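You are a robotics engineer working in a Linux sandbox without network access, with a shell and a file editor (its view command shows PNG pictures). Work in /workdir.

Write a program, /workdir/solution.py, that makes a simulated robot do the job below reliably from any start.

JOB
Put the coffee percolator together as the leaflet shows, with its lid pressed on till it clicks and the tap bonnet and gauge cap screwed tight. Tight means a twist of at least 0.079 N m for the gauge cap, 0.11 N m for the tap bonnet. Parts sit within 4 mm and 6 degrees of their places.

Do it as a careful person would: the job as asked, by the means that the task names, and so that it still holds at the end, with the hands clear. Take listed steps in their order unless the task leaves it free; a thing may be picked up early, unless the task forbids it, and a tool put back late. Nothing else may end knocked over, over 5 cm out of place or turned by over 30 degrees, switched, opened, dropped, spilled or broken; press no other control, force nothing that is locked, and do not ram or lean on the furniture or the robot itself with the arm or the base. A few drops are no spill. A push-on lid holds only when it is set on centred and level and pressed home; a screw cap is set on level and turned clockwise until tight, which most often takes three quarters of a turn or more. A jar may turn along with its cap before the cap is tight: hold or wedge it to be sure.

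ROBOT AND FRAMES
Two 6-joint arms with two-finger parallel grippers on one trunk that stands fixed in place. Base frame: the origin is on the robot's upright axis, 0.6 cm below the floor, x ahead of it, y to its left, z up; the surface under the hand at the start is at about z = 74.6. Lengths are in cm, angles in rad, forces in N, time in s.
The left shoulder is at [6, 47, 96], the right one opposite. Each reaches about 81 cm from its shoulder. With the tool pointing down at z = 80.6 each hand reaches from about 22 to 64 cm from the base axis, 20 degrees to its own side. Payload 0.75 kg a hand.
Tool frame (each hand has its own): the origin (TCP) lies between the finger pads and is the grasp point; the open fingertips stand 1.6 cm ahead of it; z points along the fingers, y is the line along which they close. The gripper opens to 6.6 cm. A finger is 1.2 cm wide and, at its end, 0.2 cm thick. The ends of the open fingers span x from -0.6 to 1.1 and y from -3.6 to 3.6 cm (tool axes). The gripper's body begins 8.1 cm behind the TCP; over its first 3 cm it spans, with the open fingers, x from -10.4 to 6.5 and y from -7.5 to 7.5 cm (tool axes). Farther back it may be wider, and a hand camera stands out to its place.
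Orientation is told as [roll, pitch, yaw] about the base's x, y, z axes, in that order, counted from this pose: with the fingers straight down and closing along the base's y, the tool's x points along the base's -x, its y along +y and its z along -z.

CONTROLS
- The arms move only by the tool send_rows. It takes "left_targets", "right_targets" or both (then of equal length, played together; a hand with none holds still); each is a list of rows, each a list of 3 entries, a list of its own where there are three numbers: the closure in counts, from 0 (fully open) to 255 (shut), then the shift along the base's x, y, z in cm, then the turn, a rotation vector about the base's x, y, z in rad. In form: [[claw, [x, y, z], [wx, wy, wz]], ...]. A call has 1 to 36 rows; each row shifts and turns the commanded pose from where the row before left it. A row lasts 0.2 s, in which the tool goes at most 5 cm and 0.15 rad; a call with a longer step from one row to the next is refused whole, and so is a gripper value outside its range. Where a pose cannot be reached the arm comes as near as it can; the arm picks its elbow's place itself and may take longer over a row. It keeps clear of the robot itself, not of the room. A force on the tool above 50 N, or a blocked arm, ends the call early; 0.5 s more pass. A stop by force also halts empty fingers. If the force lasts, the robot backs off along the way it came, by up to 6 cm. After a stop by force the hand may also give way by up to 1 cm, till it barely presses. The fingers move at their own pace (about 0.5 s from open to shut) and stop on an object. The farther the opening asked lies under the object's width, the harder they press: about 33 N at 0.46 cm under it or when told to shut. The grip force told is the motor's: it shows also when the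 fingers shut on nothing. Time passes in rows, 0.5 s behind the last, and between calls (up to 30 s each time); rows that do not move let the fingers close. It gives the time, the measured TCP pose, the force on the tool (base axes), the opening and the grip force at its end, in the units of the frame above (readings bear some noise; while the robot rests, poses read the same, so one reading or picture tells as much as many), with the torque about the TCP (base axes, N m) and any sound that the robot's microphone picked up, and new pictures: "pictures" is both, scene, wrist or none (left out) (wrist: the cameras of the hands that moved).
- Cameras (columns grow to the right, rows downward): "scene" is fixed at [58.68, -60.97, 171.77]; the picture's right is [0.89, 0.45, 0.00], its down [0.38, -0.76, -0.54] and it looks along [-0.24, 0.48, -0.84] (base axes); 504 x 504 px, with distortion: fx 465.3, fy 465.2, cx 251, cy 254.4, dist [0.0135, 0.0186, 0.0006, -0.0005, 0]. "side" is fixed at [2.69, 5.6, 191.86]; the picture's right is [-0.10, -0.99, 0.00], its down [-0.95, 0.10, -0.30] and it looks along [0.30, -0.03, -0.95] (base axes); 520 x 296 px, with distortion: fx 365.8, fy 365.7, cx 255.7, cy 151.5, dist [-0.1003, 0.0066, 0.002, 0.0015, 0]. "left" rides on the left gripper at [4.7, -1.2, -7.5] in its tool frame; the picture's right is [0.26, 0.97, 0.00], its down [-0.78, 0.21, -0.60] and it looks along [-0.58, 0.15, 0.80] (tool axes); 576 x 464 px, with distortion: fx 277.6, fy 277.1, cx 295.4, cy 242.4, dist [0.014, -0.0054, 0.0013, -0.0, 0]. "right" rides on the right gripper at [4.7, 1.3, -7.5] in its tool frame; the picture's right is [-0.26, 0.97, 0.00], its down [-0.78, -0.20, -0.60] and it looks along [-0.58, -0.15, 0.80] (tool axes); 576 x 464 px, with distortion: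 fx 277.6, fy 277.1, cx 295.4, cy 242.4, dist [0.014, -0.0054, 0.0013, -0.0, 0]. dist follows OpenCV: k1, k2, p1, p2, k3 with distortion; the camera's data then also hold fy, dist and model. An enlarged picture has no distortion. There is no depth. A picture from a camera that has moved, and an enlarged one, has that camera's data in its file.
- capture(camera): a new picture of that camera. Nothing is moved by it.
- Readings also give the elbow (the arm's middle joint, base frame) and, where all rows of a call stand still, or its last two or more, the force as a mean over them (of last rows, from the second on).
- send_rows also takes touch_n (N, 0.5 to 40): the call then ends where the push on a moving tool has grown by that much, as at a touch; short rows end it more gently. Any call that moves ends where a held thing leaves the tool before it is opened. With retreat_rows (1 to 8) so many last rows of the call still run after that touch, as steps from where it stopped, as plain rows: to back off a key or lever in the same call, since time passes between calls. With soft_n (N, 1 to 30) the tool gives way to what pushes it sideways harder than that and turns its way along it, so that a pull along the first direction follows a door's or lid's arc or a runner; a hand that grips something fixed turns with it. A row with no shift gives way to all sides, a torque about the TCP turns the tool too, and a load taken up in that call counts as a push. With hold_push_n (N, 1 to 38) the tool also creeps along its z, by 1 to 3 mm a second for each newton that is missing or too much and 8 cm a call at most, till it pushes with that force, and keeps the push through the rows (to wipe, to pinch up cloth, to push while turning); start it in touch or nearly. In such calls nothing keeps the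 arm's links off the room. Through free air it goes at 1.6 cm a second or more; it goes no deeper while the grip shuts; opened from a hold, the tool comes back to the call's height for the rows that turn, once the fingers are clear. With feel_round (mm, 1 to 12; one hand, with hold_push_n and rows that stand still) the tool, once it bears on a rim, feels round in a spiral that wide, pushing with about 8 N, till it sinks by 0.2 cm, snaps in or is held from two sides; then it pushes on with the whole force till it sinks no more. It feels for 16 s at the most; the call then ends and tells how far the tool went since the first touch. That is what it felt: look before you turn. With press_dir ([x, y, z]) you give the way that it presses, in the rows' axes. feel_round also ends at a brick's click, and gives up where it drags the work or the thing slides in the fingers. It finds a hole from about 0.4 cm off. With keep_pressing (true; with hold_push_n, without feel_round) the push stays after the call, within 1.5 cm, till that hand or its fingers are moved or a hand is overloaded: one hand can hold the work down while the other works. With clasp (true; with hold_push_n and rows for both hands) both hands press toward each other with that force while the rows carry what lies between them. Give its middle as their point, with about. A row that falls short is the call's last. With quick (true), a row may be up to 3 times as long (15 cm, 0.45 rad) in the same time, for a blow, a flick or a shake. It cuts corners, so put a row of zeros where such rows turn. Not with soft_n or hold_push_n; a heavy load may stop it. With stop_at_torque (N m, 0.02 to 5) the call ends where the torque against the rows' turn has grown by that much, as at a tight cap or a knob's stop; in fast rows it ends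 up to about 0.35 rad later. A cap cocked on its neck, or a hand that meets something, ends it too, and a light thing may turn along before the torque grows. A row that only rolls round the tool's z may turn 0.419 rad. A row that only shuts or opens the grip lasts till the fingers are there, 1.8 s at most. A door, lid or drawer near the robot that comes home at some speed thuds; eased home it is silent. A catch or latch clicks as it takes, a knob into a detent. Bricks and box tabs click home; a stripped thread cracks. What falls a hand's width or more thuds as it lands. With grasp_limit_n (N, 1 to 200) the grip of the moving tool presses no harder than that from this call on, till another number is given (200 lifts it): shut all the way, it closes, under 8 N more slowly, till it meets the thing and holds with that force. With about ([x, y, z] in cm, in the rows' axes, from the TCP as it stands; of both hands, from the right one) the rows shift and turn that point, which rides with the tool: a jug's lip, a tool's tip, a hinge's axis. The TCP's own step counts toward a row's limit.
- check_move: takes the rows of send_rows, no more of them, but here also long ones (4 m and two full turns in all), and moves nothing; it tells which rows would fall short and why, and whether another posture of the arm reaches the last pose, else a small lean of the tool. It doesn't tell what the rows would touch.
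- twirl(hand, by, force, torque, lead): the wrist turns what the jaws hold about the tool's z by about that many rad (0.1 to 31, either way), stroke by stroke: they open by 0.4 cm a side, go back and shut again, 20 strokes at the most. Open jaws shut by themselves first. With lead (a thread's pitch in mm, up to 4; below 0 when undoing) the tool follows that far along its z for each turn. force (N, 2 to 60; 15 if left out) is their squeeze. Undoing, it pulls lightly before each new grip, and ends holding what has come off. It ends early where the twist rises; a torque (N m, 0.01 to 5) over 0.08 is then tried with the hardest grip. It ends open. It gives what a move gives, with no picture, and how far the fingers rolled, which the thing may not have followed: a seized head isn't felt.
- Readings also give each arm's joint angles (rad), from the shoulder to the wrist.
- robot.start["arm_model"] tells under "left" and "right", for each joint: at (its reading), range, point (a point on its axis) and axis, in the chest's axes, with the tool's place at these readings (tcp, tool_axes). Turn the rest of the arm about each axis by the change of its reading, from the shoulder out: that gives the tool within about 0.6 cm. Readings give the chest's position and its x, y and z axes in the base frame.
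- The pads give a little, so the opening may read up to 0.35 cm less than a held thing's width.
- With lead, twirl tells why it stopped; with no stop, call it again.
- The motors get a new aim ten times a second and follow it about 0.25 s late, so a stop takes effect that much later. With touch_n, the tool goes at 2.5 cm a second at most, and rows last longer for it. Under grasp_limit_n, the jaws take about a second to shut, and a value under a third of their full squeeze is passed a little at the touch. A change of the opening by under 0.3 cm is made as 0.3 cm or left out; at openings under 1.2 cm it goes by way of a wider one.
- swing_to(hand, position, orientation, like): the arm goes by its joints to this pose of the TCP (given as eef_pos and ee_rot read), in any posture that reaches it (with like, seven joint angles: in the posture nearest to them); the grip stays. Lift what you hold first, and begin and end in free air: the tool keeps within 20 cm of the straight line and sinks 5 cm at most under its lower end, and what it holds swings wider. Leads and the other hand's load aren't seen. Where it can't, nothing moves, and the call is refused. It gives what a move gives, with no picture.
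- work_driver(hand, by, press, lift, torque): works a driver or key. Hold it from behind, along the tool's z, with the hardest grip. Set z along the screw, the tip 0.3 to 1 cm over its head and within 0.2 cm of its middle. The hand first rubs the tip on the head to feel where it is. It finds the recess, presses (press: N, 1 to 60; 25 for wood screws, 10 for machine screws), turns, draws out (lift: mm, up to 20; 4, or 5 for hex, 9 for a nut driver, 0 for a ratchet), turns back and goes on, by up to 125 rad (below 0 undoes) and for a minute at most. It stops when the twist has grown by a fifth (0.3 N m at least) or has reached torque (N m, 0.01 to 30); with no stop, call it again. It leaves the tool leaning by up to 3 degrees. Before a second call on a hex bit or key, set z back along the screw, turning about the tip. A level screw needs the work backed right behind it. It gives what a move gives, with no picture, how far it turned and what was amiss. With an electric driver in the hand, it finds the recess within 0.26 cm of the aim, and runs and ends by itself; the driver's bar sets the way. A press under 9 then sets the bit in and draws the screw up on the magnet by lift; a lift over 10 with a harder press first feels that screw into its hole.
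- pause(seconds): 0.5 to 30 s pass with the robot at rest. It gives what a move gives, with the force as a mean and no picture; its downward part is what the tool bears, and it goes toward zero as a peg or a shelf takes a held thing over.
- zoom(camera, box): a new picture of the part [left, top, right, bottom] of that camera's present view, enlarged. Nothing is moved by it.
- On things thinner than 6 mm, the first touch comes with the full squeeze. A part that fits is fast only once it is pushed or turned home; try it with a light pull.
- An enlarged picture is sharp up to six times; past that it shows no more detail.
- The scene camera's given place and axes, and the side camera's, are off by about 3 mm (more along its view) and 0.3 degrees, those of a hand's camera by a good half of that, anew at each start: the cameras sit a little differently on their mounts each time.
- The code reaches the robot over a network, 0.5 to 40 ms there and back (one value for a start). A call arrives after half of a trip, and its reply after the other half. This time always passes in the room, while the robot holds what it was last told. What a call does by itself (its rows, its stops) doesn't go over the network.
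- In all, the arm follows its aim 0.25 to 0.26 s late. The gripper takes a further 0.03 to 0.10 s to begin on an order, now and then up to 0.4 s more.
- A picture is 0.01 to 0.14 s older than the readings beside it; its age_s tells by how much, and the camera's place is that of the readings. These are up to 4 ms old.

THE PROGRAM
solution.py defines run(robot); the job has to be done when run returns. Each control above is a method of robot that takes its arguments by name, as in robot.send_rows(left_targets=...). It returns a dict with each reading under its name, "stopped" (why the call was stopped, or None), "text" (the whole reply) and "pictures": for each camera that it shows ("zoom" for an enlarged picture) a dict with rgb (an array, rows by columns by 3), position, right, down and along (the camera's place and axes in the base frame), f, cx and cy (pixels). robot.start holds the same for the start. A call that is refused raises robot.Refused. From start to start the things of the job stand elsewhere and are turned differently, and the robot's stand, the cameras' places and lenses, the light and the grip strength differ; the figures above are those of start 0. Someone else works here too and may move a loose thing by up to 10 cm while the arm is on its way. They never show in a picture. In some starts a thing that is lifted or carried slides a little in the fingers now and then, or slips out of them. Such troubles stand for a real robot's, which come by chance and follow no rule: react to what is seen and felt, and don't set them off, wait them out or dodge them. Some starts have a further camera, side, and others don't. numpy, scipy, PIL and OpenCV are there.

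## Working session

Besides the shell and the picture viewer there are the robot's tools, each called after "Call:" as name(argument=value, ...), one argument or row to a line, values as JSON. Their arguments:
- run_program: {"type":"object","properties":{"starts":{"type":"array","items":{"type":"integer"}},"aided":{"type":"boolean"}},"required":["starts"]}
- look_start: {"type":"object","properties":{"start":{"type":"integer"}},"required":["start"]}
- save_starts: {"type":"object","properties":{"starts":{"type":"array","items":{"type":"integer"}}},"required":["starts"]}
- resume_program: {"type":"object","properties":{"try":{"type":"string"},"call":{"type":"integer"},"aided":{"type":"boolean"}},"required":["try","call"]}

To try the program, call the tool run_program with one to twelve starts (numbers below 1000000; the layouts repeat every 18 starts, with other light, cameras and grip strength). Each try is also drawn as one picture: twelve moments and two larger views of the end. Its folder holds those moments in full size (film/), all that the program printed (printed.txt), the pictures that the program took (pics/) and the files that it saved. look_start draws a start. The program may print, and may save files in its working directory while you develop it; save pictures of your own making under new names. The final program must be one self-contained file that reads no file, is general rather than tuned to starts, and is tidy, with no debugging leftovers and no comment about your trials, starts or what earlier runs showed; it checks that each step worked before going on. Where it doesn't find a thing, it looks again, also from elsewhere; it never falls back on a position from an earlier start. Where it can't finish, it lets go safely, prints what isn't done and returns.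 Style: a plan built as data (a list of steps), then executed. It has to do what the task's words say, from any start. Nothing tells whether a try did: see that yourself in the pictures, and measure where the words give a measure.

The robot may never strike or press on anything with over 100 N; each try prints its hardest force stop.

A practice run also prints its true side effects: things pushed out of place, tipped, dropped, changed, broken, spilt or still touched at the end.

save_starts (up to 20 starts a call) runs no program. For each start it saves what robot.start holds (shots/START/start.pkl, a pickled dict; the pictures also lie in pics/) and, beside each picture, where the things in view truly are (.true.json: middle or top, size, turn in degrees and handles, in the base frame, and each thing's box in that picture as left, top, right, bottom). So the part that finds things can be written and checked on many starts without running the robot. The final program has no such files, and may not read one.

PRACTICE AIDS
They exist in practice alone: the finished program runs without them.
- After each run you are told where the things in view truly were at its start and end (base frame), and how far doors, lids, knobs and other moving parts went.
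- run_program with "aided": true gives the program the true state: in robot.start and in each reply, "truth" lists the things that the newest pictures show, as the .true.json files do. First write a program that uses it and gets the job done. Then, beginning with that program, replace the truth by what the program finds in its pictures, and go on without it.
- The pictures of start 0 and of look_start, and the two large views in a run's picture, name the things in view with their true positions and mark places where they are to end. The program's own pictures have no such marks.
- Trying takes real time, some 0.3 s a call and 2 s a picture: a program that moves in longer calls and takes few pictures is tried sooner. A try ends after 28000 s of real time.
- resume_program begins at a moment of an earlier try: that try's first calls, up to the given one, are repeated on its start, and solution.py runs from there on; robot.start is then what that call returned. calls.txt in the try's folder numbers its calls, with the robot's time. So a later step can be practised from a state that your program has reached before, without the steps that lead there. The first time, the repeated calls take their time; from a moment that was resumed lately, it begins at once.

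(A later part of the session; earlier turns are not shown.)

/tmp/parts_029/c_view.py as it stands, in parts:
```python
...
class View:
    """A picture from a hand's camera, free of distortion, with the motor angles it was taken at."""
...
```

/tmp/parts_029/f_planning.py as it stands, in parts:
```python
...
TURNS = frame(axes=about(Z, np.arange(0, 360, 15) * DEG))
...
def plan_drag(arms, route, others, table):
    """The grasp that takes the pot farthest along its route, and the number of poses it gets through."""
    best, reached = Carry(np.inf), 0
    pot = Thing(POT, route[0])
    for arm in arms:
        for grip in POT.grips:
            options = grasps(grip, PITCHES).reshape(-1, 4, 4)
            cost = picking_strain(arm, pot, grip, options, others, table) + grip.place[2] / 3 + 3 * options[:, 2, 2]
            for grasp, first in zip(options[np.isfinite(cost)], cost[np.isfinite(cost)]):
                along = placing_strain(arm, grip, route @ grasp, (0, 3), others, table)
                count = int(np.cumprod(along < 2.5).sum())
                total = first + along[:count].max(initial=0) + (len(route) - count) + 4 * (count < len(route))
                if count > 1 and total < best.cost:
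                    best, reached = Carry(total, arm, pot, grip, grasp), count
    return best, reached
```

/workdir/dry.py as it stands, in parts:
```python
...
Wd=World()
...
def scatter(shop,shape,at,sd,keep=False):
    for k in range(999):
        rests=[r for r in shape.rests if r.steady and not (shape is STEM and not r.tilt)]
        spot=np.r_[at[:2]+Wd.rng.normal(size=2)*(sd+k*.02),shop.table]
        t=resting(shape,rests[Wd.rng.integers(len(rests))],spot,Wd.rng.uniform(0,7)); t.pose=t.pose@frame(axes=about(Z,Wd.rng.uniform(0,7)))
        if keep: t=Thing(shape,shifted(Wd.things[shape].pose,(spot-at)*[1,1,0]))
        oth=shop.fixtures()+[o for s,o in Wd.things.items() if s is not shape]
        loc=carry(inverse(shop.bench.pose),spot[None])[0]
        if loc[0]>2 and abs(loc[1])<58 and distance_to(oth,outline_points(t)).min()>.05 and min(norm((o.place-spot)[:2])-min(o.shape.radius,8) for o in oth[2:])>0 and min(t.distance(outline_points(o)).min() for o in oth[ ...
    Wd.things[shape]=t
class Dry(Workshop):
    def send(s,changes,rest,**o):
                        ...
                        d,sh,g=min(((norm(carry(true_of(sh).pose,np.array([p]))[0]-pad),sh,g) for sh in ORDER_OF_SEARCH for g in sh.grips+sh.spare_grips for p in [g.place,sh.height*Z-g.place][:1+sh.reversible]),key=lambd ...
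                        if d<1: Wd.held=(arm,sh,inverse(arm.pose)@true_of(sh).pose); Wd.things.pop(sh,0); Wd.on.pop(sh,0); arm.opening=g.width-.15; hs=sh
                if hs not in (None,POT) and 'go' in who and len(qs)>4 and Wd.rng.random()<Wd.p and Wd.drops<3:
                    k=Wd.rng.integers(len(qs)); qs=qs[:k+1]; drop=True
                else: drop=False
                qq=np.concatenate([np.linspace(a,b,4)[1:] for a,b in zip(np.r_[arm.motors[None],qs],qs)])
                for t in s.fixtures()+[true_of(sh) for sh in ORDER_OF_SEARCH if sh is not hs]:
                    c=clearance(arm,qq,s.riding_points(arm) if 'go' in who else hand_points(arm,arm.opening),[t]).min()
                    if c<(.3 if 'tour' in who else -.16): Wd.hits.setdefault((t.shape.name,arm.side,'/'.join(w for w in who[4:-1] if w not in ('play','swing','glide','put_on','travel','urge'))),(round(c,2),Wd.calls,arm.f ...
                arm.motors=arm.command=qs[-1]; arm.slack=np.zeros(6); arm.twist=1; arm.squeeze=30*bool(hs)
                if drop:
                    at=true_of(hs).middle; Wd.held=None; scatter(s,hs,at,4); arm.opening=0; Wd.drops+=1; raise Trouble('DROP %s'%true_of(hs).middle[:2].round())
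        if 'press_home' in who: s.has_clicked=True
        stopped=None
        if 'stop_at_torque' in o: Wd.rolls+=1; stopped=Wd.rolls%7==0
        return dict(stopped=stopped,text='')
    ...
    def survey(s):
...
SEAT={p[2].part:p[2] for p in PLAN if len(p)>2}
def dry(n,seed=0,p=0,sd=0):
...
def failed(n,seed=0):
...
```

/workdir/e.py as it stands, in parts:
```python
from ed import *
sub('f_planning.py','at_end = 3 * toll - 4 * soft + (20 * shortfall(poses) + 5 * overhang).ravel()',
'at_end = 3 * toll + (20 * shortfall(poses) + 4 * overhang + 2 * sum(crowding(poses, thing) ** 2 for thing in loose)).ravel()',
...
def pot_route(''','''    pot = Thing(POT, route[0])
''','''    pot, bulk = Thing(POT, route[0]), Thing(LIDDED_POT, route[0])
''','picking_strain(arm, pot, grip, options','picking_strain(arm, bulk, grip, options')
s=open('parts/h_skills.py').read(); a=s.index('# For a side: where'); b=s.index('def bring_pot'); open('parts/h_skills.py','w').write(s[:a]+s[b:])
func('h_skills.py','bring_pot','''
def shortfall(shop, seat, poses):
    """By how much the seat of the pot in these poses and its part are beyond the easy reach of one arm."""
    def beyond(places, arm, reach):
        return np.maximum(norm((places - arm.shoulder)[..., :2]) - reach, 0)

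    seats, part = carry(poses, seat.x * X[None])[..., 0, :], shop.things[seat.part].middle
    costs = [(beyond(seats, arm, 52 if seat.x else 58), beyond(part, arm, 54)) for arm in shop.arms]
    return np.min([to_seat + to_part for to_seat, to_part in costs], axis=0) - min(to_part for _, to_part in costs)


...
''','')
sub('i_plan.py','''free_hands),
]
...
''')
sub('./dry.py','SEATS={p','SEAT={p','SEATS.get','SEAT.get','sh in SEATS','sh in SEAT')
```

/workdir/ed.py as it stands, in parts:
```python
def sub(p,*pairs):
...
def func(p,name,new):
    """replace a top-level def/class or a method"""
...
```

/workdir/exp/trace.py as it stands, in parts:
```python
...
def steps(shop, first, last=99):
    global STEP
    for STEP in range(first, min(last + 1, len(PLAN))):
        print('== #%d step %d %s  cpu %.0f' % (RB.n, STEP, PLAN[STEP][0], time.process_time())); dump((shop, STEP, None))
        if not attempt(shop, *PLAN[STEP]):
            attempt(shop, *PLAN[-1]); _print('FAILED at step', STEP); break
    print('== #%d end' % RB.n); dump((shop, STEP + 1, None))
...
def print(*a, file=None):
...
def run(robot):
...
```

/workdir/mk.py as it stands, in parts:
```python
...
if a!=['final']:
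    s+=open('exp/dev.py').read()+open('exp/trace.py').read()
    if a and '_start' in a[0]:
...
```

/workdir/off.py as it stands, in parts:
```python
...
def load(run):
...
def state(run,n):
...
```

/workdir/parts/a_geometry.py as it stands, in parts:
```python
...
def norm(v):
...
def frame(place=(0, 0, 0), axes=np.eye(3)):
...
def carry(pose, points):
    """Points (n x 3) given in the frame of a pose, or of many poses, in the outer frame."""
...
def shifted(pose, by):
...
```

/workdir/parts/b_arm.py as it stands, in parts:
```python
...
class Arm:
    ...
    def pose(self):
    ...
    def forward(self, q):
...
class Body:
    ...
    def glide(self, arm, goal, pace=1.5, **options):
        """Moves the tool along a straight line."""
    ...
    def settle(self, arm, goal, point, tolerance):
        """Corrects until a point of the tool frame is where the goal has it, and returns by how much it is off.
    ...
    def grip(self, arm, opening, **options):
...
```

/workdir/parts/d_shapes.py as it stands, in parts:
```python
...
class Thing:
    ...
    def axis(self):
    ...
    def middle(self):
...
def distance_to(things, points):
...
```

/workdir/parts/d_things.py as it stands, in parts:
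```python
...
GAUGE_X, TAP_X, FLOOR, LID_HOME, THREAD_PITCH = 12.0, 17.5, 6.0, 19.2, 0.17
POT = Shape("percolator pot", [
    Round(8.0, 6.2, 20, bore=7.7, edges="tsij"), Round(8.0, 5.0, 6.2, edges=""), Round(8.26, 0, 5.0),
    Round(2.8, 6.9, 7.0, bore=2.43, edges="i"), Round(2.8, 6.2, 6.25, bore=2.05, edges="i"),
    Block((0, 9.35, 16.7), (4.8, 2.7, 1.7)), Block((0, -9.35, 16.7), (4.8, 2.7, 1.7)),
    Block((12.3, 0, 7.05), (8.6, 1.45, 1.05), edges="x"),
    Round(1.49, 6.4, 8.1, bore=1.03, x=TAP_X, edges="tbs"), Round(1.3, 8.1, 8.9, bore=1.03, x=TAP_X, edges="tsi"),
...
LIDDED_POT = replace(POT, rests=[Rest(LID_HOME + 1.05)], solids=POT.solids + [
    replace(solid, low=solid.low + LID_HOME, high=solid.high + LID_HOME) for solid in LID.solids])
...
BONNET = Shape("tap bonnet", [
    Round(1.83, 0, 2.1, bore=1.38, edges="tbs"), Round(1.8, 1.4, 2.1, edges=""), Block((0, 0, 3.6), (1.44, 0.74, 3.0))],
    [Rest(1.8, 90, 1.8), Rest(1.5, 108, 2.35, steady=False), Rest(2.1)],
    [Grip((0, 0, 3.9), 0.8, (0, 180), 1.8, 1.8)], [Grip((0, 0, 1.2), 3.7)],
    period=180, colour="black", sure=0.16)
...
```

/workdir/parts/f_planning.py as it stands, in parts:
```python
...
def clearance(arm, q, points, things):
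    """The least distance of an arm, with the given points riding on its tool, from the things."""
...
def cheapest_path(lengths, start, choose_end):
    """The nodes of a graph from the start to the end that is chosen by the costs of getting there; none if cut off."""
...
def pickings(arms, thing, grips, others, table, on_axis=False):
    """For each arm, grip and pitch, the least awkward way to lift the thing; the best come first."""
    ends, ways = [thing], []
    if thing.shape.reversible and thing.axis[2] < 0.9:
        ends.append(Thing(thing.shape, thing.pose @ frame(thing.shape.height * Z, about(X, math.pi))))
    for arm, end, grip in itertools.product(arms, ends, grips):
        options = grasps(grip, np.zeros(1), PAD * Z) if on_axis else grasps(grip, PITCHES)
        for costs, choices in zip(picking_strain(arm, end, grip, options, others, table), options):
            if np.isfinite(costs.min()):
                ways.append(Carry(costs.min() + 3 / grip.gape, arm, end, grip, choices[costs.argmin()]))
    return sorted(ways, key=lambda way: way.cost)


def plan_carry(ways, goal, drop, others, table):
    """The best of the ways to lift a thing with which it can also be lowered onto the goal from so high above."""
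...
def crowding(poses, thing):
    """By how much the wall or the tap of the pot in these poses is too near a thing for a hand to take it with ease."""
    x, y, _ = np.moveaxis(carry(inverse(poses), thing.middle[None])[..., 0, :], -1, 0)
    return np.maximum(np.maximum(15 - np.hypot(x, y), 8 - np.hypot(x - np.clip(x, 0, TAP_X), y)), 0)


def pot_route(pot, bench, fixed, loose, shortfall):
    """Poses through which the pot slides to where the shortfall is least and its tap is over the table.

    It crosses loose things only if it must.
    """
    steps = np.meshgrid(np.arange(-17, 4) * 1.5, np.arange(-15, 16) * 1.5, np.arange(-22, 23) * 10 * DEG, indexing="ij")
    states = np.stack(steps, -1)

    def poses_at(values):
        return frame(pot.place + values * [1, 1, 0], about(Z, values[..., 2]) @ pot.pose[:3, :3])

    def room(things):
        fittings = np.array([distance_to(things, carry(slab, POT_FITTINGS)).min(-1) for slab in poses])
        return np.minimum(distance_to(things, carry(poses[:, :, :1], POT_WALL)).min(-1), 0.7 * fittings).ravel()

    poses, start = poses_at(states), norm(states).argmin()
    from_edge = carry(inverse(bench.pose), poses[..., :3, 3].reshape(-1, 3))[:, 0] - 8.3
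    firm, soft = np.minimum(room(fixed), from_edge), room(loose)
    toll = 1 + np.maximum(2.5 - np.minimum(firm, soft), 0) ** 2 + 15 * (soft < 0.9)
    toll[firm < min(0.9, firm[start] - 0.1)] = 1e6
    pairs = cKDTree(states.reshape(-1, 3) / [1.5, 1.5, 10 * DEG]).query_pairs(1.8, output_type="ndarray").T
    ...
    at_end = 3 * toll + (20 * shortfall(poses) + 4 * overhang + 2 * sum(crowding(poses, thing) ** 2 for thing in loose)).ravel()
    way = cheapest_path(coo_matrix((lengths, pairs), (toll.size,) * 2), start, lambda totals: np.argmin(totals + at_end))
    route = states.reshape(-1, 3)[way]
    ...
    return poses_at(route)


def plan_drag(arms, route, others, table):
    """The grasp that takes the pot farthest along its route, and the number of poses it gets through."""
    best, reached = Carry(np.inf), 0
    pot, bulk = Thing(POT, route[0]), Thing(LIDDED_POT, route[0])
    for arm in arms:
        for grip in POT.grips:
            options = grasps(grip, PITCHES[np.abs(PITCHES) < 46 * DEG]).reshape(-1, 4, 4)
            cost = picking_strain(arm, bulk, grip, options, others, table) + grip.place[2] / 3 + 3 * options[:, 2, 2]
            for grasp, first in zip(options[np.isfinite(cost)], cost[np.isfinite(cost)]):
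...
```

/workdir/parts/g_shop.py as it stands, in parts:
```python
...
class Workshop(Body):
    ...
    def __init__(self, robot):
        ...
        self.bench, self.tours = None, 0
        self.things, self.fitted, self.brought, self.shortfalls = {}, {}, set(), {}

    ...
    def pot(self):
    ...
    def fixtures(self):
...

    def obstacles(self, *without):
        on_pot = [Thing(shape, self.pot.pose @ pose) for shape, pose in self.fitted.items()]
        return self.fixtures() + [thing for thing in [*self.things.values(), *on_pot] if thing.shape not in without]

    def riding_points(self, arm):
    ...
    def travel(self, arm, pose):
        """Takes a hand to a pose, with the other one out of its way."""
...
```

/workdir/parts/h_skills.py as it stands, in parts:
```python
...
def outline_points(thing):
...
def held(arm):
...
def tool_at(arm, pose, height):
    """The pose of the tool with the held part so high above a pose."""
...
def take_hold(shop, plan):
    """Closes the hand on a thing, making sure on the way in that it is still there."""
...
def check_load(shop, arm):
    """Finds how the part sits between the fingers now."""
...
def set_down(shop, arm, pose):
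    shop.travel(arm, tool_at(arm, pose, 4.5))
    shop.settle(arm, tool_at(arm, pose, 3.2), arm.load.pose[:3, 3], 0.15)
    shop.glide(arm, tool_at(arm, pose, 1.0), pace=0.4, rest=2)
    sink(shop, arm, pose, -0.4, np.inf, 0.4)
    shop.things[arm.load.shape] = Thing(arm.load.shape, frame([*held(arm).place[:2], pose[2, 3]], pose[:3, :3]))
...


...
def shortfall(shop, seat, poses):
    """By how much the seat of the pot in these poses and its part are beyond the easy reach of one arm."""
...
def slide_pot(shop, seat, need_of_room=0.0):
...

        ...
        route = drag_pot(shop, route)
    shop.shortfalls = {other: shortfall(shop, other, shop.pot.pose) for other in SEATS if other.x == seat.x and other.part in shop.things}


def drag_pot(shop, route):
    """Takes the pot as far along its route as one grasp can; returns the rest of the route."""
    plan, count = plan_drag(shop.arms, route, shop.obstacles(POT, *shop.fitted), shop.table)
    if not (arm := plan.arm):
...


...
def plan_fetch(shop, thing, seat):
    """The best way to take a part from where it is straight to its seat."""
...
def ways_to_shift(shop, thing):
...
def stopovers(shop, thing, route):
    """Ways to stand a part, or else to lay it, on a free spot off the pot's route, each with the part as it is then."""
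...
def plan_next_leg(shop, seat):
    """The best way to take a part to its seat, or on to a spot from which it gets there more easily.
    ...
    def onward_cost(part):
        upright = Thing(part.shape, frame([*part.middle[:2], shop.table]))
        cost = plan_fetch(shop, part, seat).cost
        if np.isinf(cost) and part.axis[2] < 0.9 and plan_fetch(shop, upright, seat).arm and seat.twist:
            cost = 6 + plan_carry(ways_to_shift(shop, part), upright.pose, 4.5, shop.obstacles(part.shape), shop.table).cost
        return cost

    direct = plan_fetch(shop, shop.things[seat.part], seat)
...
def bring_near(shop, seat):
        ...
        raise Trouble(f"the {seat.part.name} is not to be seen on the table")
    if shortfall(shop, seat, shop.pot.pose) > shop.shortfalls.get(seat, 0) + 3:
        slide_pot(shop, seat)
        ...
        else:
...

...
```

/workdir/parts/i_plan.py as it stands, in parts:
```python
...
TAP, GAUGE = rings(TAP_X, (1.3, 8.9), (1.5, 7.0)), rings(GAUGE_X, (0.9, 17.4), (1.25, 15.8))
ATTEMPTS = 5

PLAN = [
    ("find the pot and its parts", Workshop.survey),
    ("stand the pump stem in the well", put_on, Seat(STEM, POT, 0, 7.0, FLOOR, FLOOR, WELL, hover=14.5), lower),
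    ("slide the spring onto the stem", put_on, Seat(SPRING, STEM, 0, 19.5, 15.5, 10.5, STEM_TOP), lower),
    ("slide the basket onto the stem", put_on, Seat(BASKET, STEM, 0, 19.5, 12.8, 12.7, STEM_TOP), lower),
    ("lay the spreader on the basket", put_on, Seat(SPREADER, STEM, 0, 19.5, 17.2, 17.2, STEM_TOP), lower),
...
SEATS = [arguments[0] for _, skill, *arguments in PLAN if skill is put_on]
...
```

```bash
cd /workdir && python3 - <<'E'
from ed import *
sub('h_skills.py','''    shop.shortfalls = {other: shortfall(shop, other, shop.pot.pose) for other in SEATS if other.x == seat.x and other.part in shop.things}
''','','shop.shortfalls.get(seat, 0) + 3','3','plan_drag(shop.arms, route, shop.obstacles(POT, *shop.fitted), shop.table)','plan_drag(shop.arms, route, shop.on_pot(), shop.obstacles(POT, *shop.fitted), shop.table)')
sub('g_shop.py',', self.shortfalls = {}, {}, set(), {}',' = {}, {}, set()','''    def obstacles(self, *without):
        on_pot = [Thing(shape, self.pot.pose @ pose) for shape, pose in self.fitted.items()]
''','''    def on_pot(self):
        return [Thing(shape, self.pot.pose @ pose) for shape, pose in self.fitted.items()]

    def obstacles(self, *without):
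''','*on_pot]','*self.on_pot()]')
sub('f_planning.py','def plan_drag(arms, route, others, table):','def plan_drag(arms, route, riders, others, table):','    pot, bulk = Thing(POT, route[0]), Thing(LIDDED_POT, route[0])','    pot = Thing(POT, route[0])','(arm, bulk, grip, options, others,','(arm, pot, grip, options, riders + others,',
'''    way = cheapest_path(coo''','''    at_end[start] -= 40
    way = cheapest_path(coo''','It crosses loose things only if it must.','It crosses loose things only if it must, and stays put if there is little to gain.')
func('h_skills.py','pick_up','''
def headroom(shop, thing):
    """How high a thing can go straight up from the table, 4 cm at the most."""
    heights = np.arange(4, 0.5, -0.5)
    gaps = distance_to(shop.obstacles(thing.shape), outline_points(thing) + np.r_[heights, 0][:, None, None] * Z).min(-1)
    return min(heights[gaps[:-1] < min(gaps[-1] - 0.3, 0.7)], default=4.5) - 0.5


def pick_up(shop, plan):
    arm = plan.arm
    take_hold(shop, plan)
    arm.load.taken_from = held(arm).pose
    del shop.things[plan.thing.shape]
    shop.glide(arm, shifted(arm.pose, headroom(shop, held(arm)) * Z), pace=0.7, rest=2)
    check_load(shop, arm)
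''')
sub('h_skills.py','''    shop.travel(arm, tool_at(arm, pose, 4.5))
    shop.settle(arm, tool_at(arm, pose, 3.2), arm.load.pose[:3, 3], 0.15)
    shop.glide(arm, tool_at(arm, pose, 1.0), pace=0.4, rest=2)
''','''    height = headroom(shop, Thing(arm.load.shape, pose))
    shop.travel(arm, tool_at(arm, pose, height + 0.3))
    check_load(shop, arm)
    shop.settle(arm, tool_at(arm, pose, 0.8 * height), arm.load.pose[:3, 3], 0.15)
    shop.glide(arm, tool_at(arm, pose, 0.25 * height), pace=0.4, rest=2)
''')
sub('./dry.py',"if loc[0]>2 and abs(loc[1])<58","if loc[0]>2 and abs(loc[1])<58 and (loc[0]<27 or abs(loc[1])<16)",",(round(c,2),Wd.calls,arm.forward(qq[clearance(arm,qq,s.riding_points(arm),[t]).argmin()])[:3,3].round(),t.middle.round()))",",round(c,2))")
E
./d 2 0.15 6 | grep -v ' ok '; ./d 3 0.15 6 | grep -v ' ok '
```

```text
 NOWAY ['sight_seat', 'look_round', 'travel'] [ 28.55 -13.39 81.18] [ 1.17 0.47 1.85 -0.49 0.94 2.03] (1.06, 'percolator pot') percolator lid
 NOWAY ['sight_seat', 'look_round', 'travel'] [ 27.79 -13.87 101.88] [ 1.02 -0.11 1.88 -0.08 0.98 0.2 ] (3.54, 'percolator pot') percolator lid
0 2 FAIL cpu 49 pot [40. 0.] -116 tap in 6 drops 2 picks 9
 press the lid on till it clicks: DROP [ 34. -24.]
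 press the lid on till it clicks: DROP [ 29. -13.]
 press the lid on till it clicks: the right arm finds no clear way
 HIT tube holder right engage/line_up/go/go -1.41
 HIT tap seal right fetch/bring_near/slide_pot/drag_pot -0.18
 HIT tap bonnet right fetch/bring_near/slide_pot/drag_pot -0.31
 HIT surroundings right engage/line_up/go/go -0.67
 HIT tube holder right engage/line_up/go/go -1.47
 HIT surroundings right engage/line_up/go/go -0.22
 HIT tube holder right engage/line_up/go/go -1.42
 HIT tube holder right engage/line_up/go/go -1.45
 HIT tube holder right engage/line_up/go/go -1.38
 HIT surroundings right engage/line_up/go/go -0.27
 HIT tube holder right engage/line_up/go/go -1.46
 NOWAY ['move_on_table', 'set_down', 'travel'] [ 39.75 -17.01 77.76] [0.47 0.57 1.99 1.26 0.64 0.55] (0.81, 'percolator pot') pump stem
 NOWAY ['move_on_table', 'set_down', 'travel'] [ 27.59 -17.56 87.21] [ 0.52 0.55 1.8 0.84 1.53 -2.48] (2.65, 'percolator pot') pump stem
7 2 FAIL cpu 97 pot [ 52. -12.] 178 tap in 14 drops 2 picks 6 stemR8 stemR10 stemR10 stemR10
 stand the pump stem in the well: DROP [29. -1.]
 stand the pump stem in the well: DROP [ 39. -14.]
 stand the pump stem in the well: the right arm finds no clear way
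 HIT tube holder right engage/line_up/go/go -1.45
 HIT tube holder right engage/line_up/go/go -1.36
 HIT tube holder right engage/line_up/go/go -1.41
 HIT tube holder right engage/line_up/go/go -1.38
 HIT tube holder right engage/line_up/go/go -1.4
 HIT tube holder right engage/line_up/go/go -1.38
 HIT surroundings right engage/line_up/sight_seat/look_round/go/go -0.42
 HIT tube holder right engage/line_up/go/go -1.43
 HIT tube holder right engage/line_up/go/go -1.41
 HIT tap seal right fetch/bring_near/slide_pot/drag_pot -0.36
 HIT tap bonnet right fetch/bring_near/slide_pot/drag_pot -0.22
 NOWAY ['sight_seat', 'look_round', 'travel'] [49.5 16.24 76.83] [-0.61 0.68 1.63 -0.07 0.44 0.09] (0.07, 'surroundings') water spreader
 NOWAY ['sight_seat', 'look_round', 'travel'] [49.41 6.87 97.53] [-0.73 0.59 1.04 -0.05 1.12 0.12] (1.7, 'percolator pot') water spreader
16 2 FAIL cpu 30 pot [44. 3.] -124 tap in 9 drops 2 picks 8
 lay the spreader on the basket: DROP [43. 32.]
 lay the spreader on the basket: DROP [50. 16.]
 lay the spreader on the basket: the left arm finds no clear way
 HIT tube holder right engage/line_up/go/go -1.5
Still running in the background as job /tmp/bash_jobs.1000/8ca9fb376f69 (pid 6259).
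```

```bash
cd /workdir && kill -- -$(cat /tmp/bash_jobs.1000/8ca9fb376f69/pid); python3 - <<'E'
from ed import *
func('h_skills.py','headroom','')
sub('h_skills.py','headroom(shop, held(arm)) * Z','4 * Z','''    height = headroom(shop, Thing(arm.load.shape, pose))
''','','height + 0.3))','4.5))','0.8 * height','3.2','0.25 * height','1.0')
sub('f_planning.py','''    ends, ways = [thing], []
''','''    ends, ways = [thing], []
    raised = carry(shifted(thing.pose, np.outer((0, 1.5, 3, 4.5), Z)), thing.shape.points)
    gaps = distance_to([other for other in others if other.shape is POT], raised).min(1)
    if gaps.min() < min(gaps[0] - 0.3, 0.7):
        return ways
''','''    return np.maximum(np.maximum(15 - np.hypot(x, y), 8 - np.hypot(x - np.clip(x, 0, TAP_X), y)), 0)''',
'''    extent = norm((carry(thing.pose, thing.shape.points) - thing.middle)[:, :2]).max()
    return np.maximum(max(8, extent + 4) - np.minimum(np.hypot(x, y) - 7, np.hypot(x - np.clip(x, 0, TAP_X), y)), 0)''',
'''        for grip in POT.grips:
''','''        for grip in (grip for grip in POT.grips if distance_to(riders, carry(pot.pose, np.array([grip.place]))) > 2):
''','the least awkward way to lift the thing; the best come first."""','the least awkward way to lift the thing, best first; none if the pot covers it."""')
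E
./d 3 0.15 6 | grep -v ' ok '
```

```text
2 3 FAIL cpu 73 pot [32. -5.] -34 tap in 27 drops 3 picks 34
 slide the basket onto the stem: DROP [34. 15.]
 lay the spreader on the basket: DROP [30. 30.]
 lay the spreader on the basket: DROP [38. 12.]
 screw the tap bonnet tight: no hand can take the tap bonnet the way it lies
 HIT percolator lid left fetch/bring_near/slide_pot/drag_pot -0.23
 HIT surroundings right engage/line_up/sight_seat/look_round/go/go -0.44
```

```bash
cd /workdir && grep FAIL v/d0.txt | cut -c1-200; cat > t11.py <<'E'
from dry import *
s=failed(2,3); seat=SEAT[BONNET]; print(s.pot.place,[(t.shape.name,t.middle.round()) for t in s.things.values()])
for k in range(4):
    p,g=plan_next_leg(s,seat); print(p.cost,p.arm and p.arm.side,g and (g.middle,g.axis))
    if g: s.things[BONNET]=g
    print([(round(p.cost),round(min(plan_fetch(s,g,seat).cost,99))) for p,g in itertools.islice(stopovers(s,s.things[BONNET],s.pot.pose[None]),12) if g.axis[2]>.9])
E
python3 t11.py
```

```text
2 3 FAIL cpu 73 pot [32. -5.] -34 tap in 27 drops 3 picks 34
[31.98 -4.94 74.1 ] [('gauge tube', array([ 42., -44.,  80.])), ('gauge cap', array([ 34., -46.,  75.])), ('tube holder', array([ 42., -44.,  76.])), ('percolator pot', array([32., -5., 84.])), ('tap bonnet', array([ 37., -32.,  77.]))]
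2.277821728383961 right (array([ 37.09, -31.77,  76.65]), array([0., 0., 1.]))
[(2, 3), (2, 3), (2, 3), (2, 3), (2, 3), (2, 3), (2, 99), (2, 3), (2, 3), (2, 99), (2, 6), (2, 3)]
2.794243217476546 right None
[(2, 3), (2, 3), (2, 3), (2, 3), (2, 3), (2, 3), (2, 99), (2, 3), (2, 3), (2, 99), (2, 6), (2, 3)]
2.794243217476546 right None
[(2, 3), (2, 3), (2, 3), (2, 3), (2, 3), (2, 3), (2, 99), (2, 3), (2, 3), (2, 99), (2, 6), (2, 3)]
2.794243217476546 right None
[(2, 3), (2, 3), (2, 3), (2, 3), (2, 3), (2, 3), (2, 99), (2, 3), (2, 3), (2, 99), (2, 6), (2, 3)]
```

```bash
cd /workdir && python3 - <<'E'
from ed import *
sub('h_skills.py','''        upright = Thing(part.shape, frame([*part.middle[:2], shop.table]))
        cost = plan_fetch(shop, part, seat).cost
        if np.isinf(cost) and part.axis[2] < 0.9 and plan_fetch(shop, upright, seat).arm and seat.twist:
            cost = 6 + plan_carry(ways_to_shift(shop, part), upright.pose, 4.5, shop.obstacles(part.shape), shop.table).cost
        return cost
''','''        if part.axis[2] < 0.9 and seat.twist:
            upright = Thing(part.shape, frame([*part.middle[:2], shop.table]))
            standing_up = plan_carry(ways_to_shift(shop, part), upright.pose, 4.5, shop.obstacles(part.shape), shop.table)
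            return 3 + standing_up.cost + onward_cost(upright)
        spins = TURNS[:1 + part.shape.period // 15:3]
        return max(plan_fetch(shop, Thing(part.shape, pose), seat).cost for pose in part.pose @ spins)
''')
sub('i_plan.py','ATTEMPTS = 5','ATTEMPTS = 7')
sub('exp/trace.py',"cpu %.0f' % (RB.n, STEP, PLAN[STEP][0], time.process_time()))","cpu %.0f mem %d %s' % (RB.n, STEP, PLAN[STEP][0], time.process_time(), __import__('resource').getrusage(0).ru_maxrss / 1024, time.strftime('%H:%M')))")
E
cat > t11.py <<'E'
from off import *
import resource,cProfile,pstats
m=lambda s:print(s,resource.getrusage(0).ru_maxrss//1024,round(time.process_time()))
m('start')
shop,step,extra=state('029_start3',16)
views=[]
for side,d in pickle.load(open('v/tube_views.pkl','rb')):
    v=View.__new__(View); v.__dict__.update(d); v.arm=shop.arms[side=='right']; views.append(v)
m('loaded'); pot=shop.pot; th=dict(shop.things)
shop.tour=lambda:views; shop.bench=None
cProfile.run('shop.survey()','/tmp/p'); m('survey'); pstats.Stats('/tmp/p').sort_stats('cumtime').print_stats(22)
del views, shop.tour
pot_route(pot,shop.bench,shop.fixtures(),[t for t in th.values() if t is not pot],lambda p:p[...,0,3]); m('route')
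E
OMP_NUM_THREADS=1 python3 t11.py | cut -c1-140 | sed 's/.workdir.parts.//' | grep -v '^$'; cat /sys/fs/cgroup/memory.max 2>/dev/null; free -m
```

```text
start 100 0
loaded 119 0
survey 375 81
Mon Jan  4 12:16:30 2027    /tmp/p
         31048948 function calls (30777981 primitive calls) in 78.145 seconds
   Ordered by: cumulative time
   List reduced from 364 to 22 due to restriction <22>
   ncalls  tottime  percall  cumtime  percall filename:lineno(function)
        1    0.000    0.000   78.146   78.146 {built-in method builtins.exec}
        1    0.001    0.001   78.146   78.146 <string>:1(<module>)
        1    0.000    0.000   78.145   78.145 g_shop.py:108(survey)
275279/4390    0.041    0.000   68.122    0.016 {built-in method builtins.max}
       11    0.000    0.000   63.113    5.738 g_shop.py:123(locate)
       22    0.000    0.000   62.737    2.852 g_shop.py:132(<genexpr>)
       11    0.073    0.007   62.737    5.703 e_search.py:117(find)
     1543    0.012    0.000   42.058    0.027 e_fitting.py:74(sightings)
    14615    0.032    0.000   42.044    0.003 e_fitting.py:75(<genexpr>)
    13072    1.357    0.000   42.012    0.003 e_fitting.py:29(__init__)
       93    0.002    0.000   39.698    0.427 e_fitting.py:124(fit)
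      372    0.004    0.000   30.349    0.082 e_fitting.py:130(<genexpr>)
      279    0.252    0.001   30.345    0.109 e_fitting.py:104(refine)
    59764    0.603    0.000   28.752    0.000 d_shapes.py:188(hides)
   281446    9.879    0.000   14.997    0.000 d_shapes.py:66(hides)
       87    0.033    0.000   14.607    0.168 e_search.py:108(likely_things)
  2666029   14.561    0.000   14.561    0.000 {method 'reduce' of 'numpy.ufunc' objects}
      271    0.041    0.000   14.367    0.053 e_search.py:93(match)
       69    0.000    0.000   13.284    0.193 e_search.py:136(best_spin)
      334    0.001    0.000   13.279    0.040 e_search.py:141(support)
    13343    1.033    0.000   11.533    0.001 d_shapes.py:192(outline)
   182886    3.696    0.000   11.300    0.000 d_shapes.py:105(hides)
route 375 82
               total        used        free      shared  buff/cache   available
Mem:            3984         345        3418          13         448        3639
Swap:              0           0           0
```

```bash
cd /workdir && ls && wc -l parts/*.py && nproc && free -m
```

```text
d
dry.py
e.py
ed.py
exp
mk.py
mont.py
o
off.py
parts
pics
plot.py
runs
s
shots
solution.py
src
start0
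t1.py
t10.py
t11.py
t2.py
t3.py
t4.py
t5.py
t6.py
t7.py
t8.py
t9.py
tab.py
v
  105 parts/a_geometry.py
  229 parts/b_arm.py
  160 parts/c_view.py
  202 parts/d_shapes.py
   86 parts/d_things.py
  131 parts/e_fitting.py
  148 parts/e_search.py
  265 parts/f_planning.py
  133 parts/g_shop.py
  496 parts/h_skills.py
   52 parts/i_plan.py
 2007 total
2
               total        used        free      shared  buff/cache   available
Mem:            3984         346        3417          13         448        3638
Swap:              0           0           0
```

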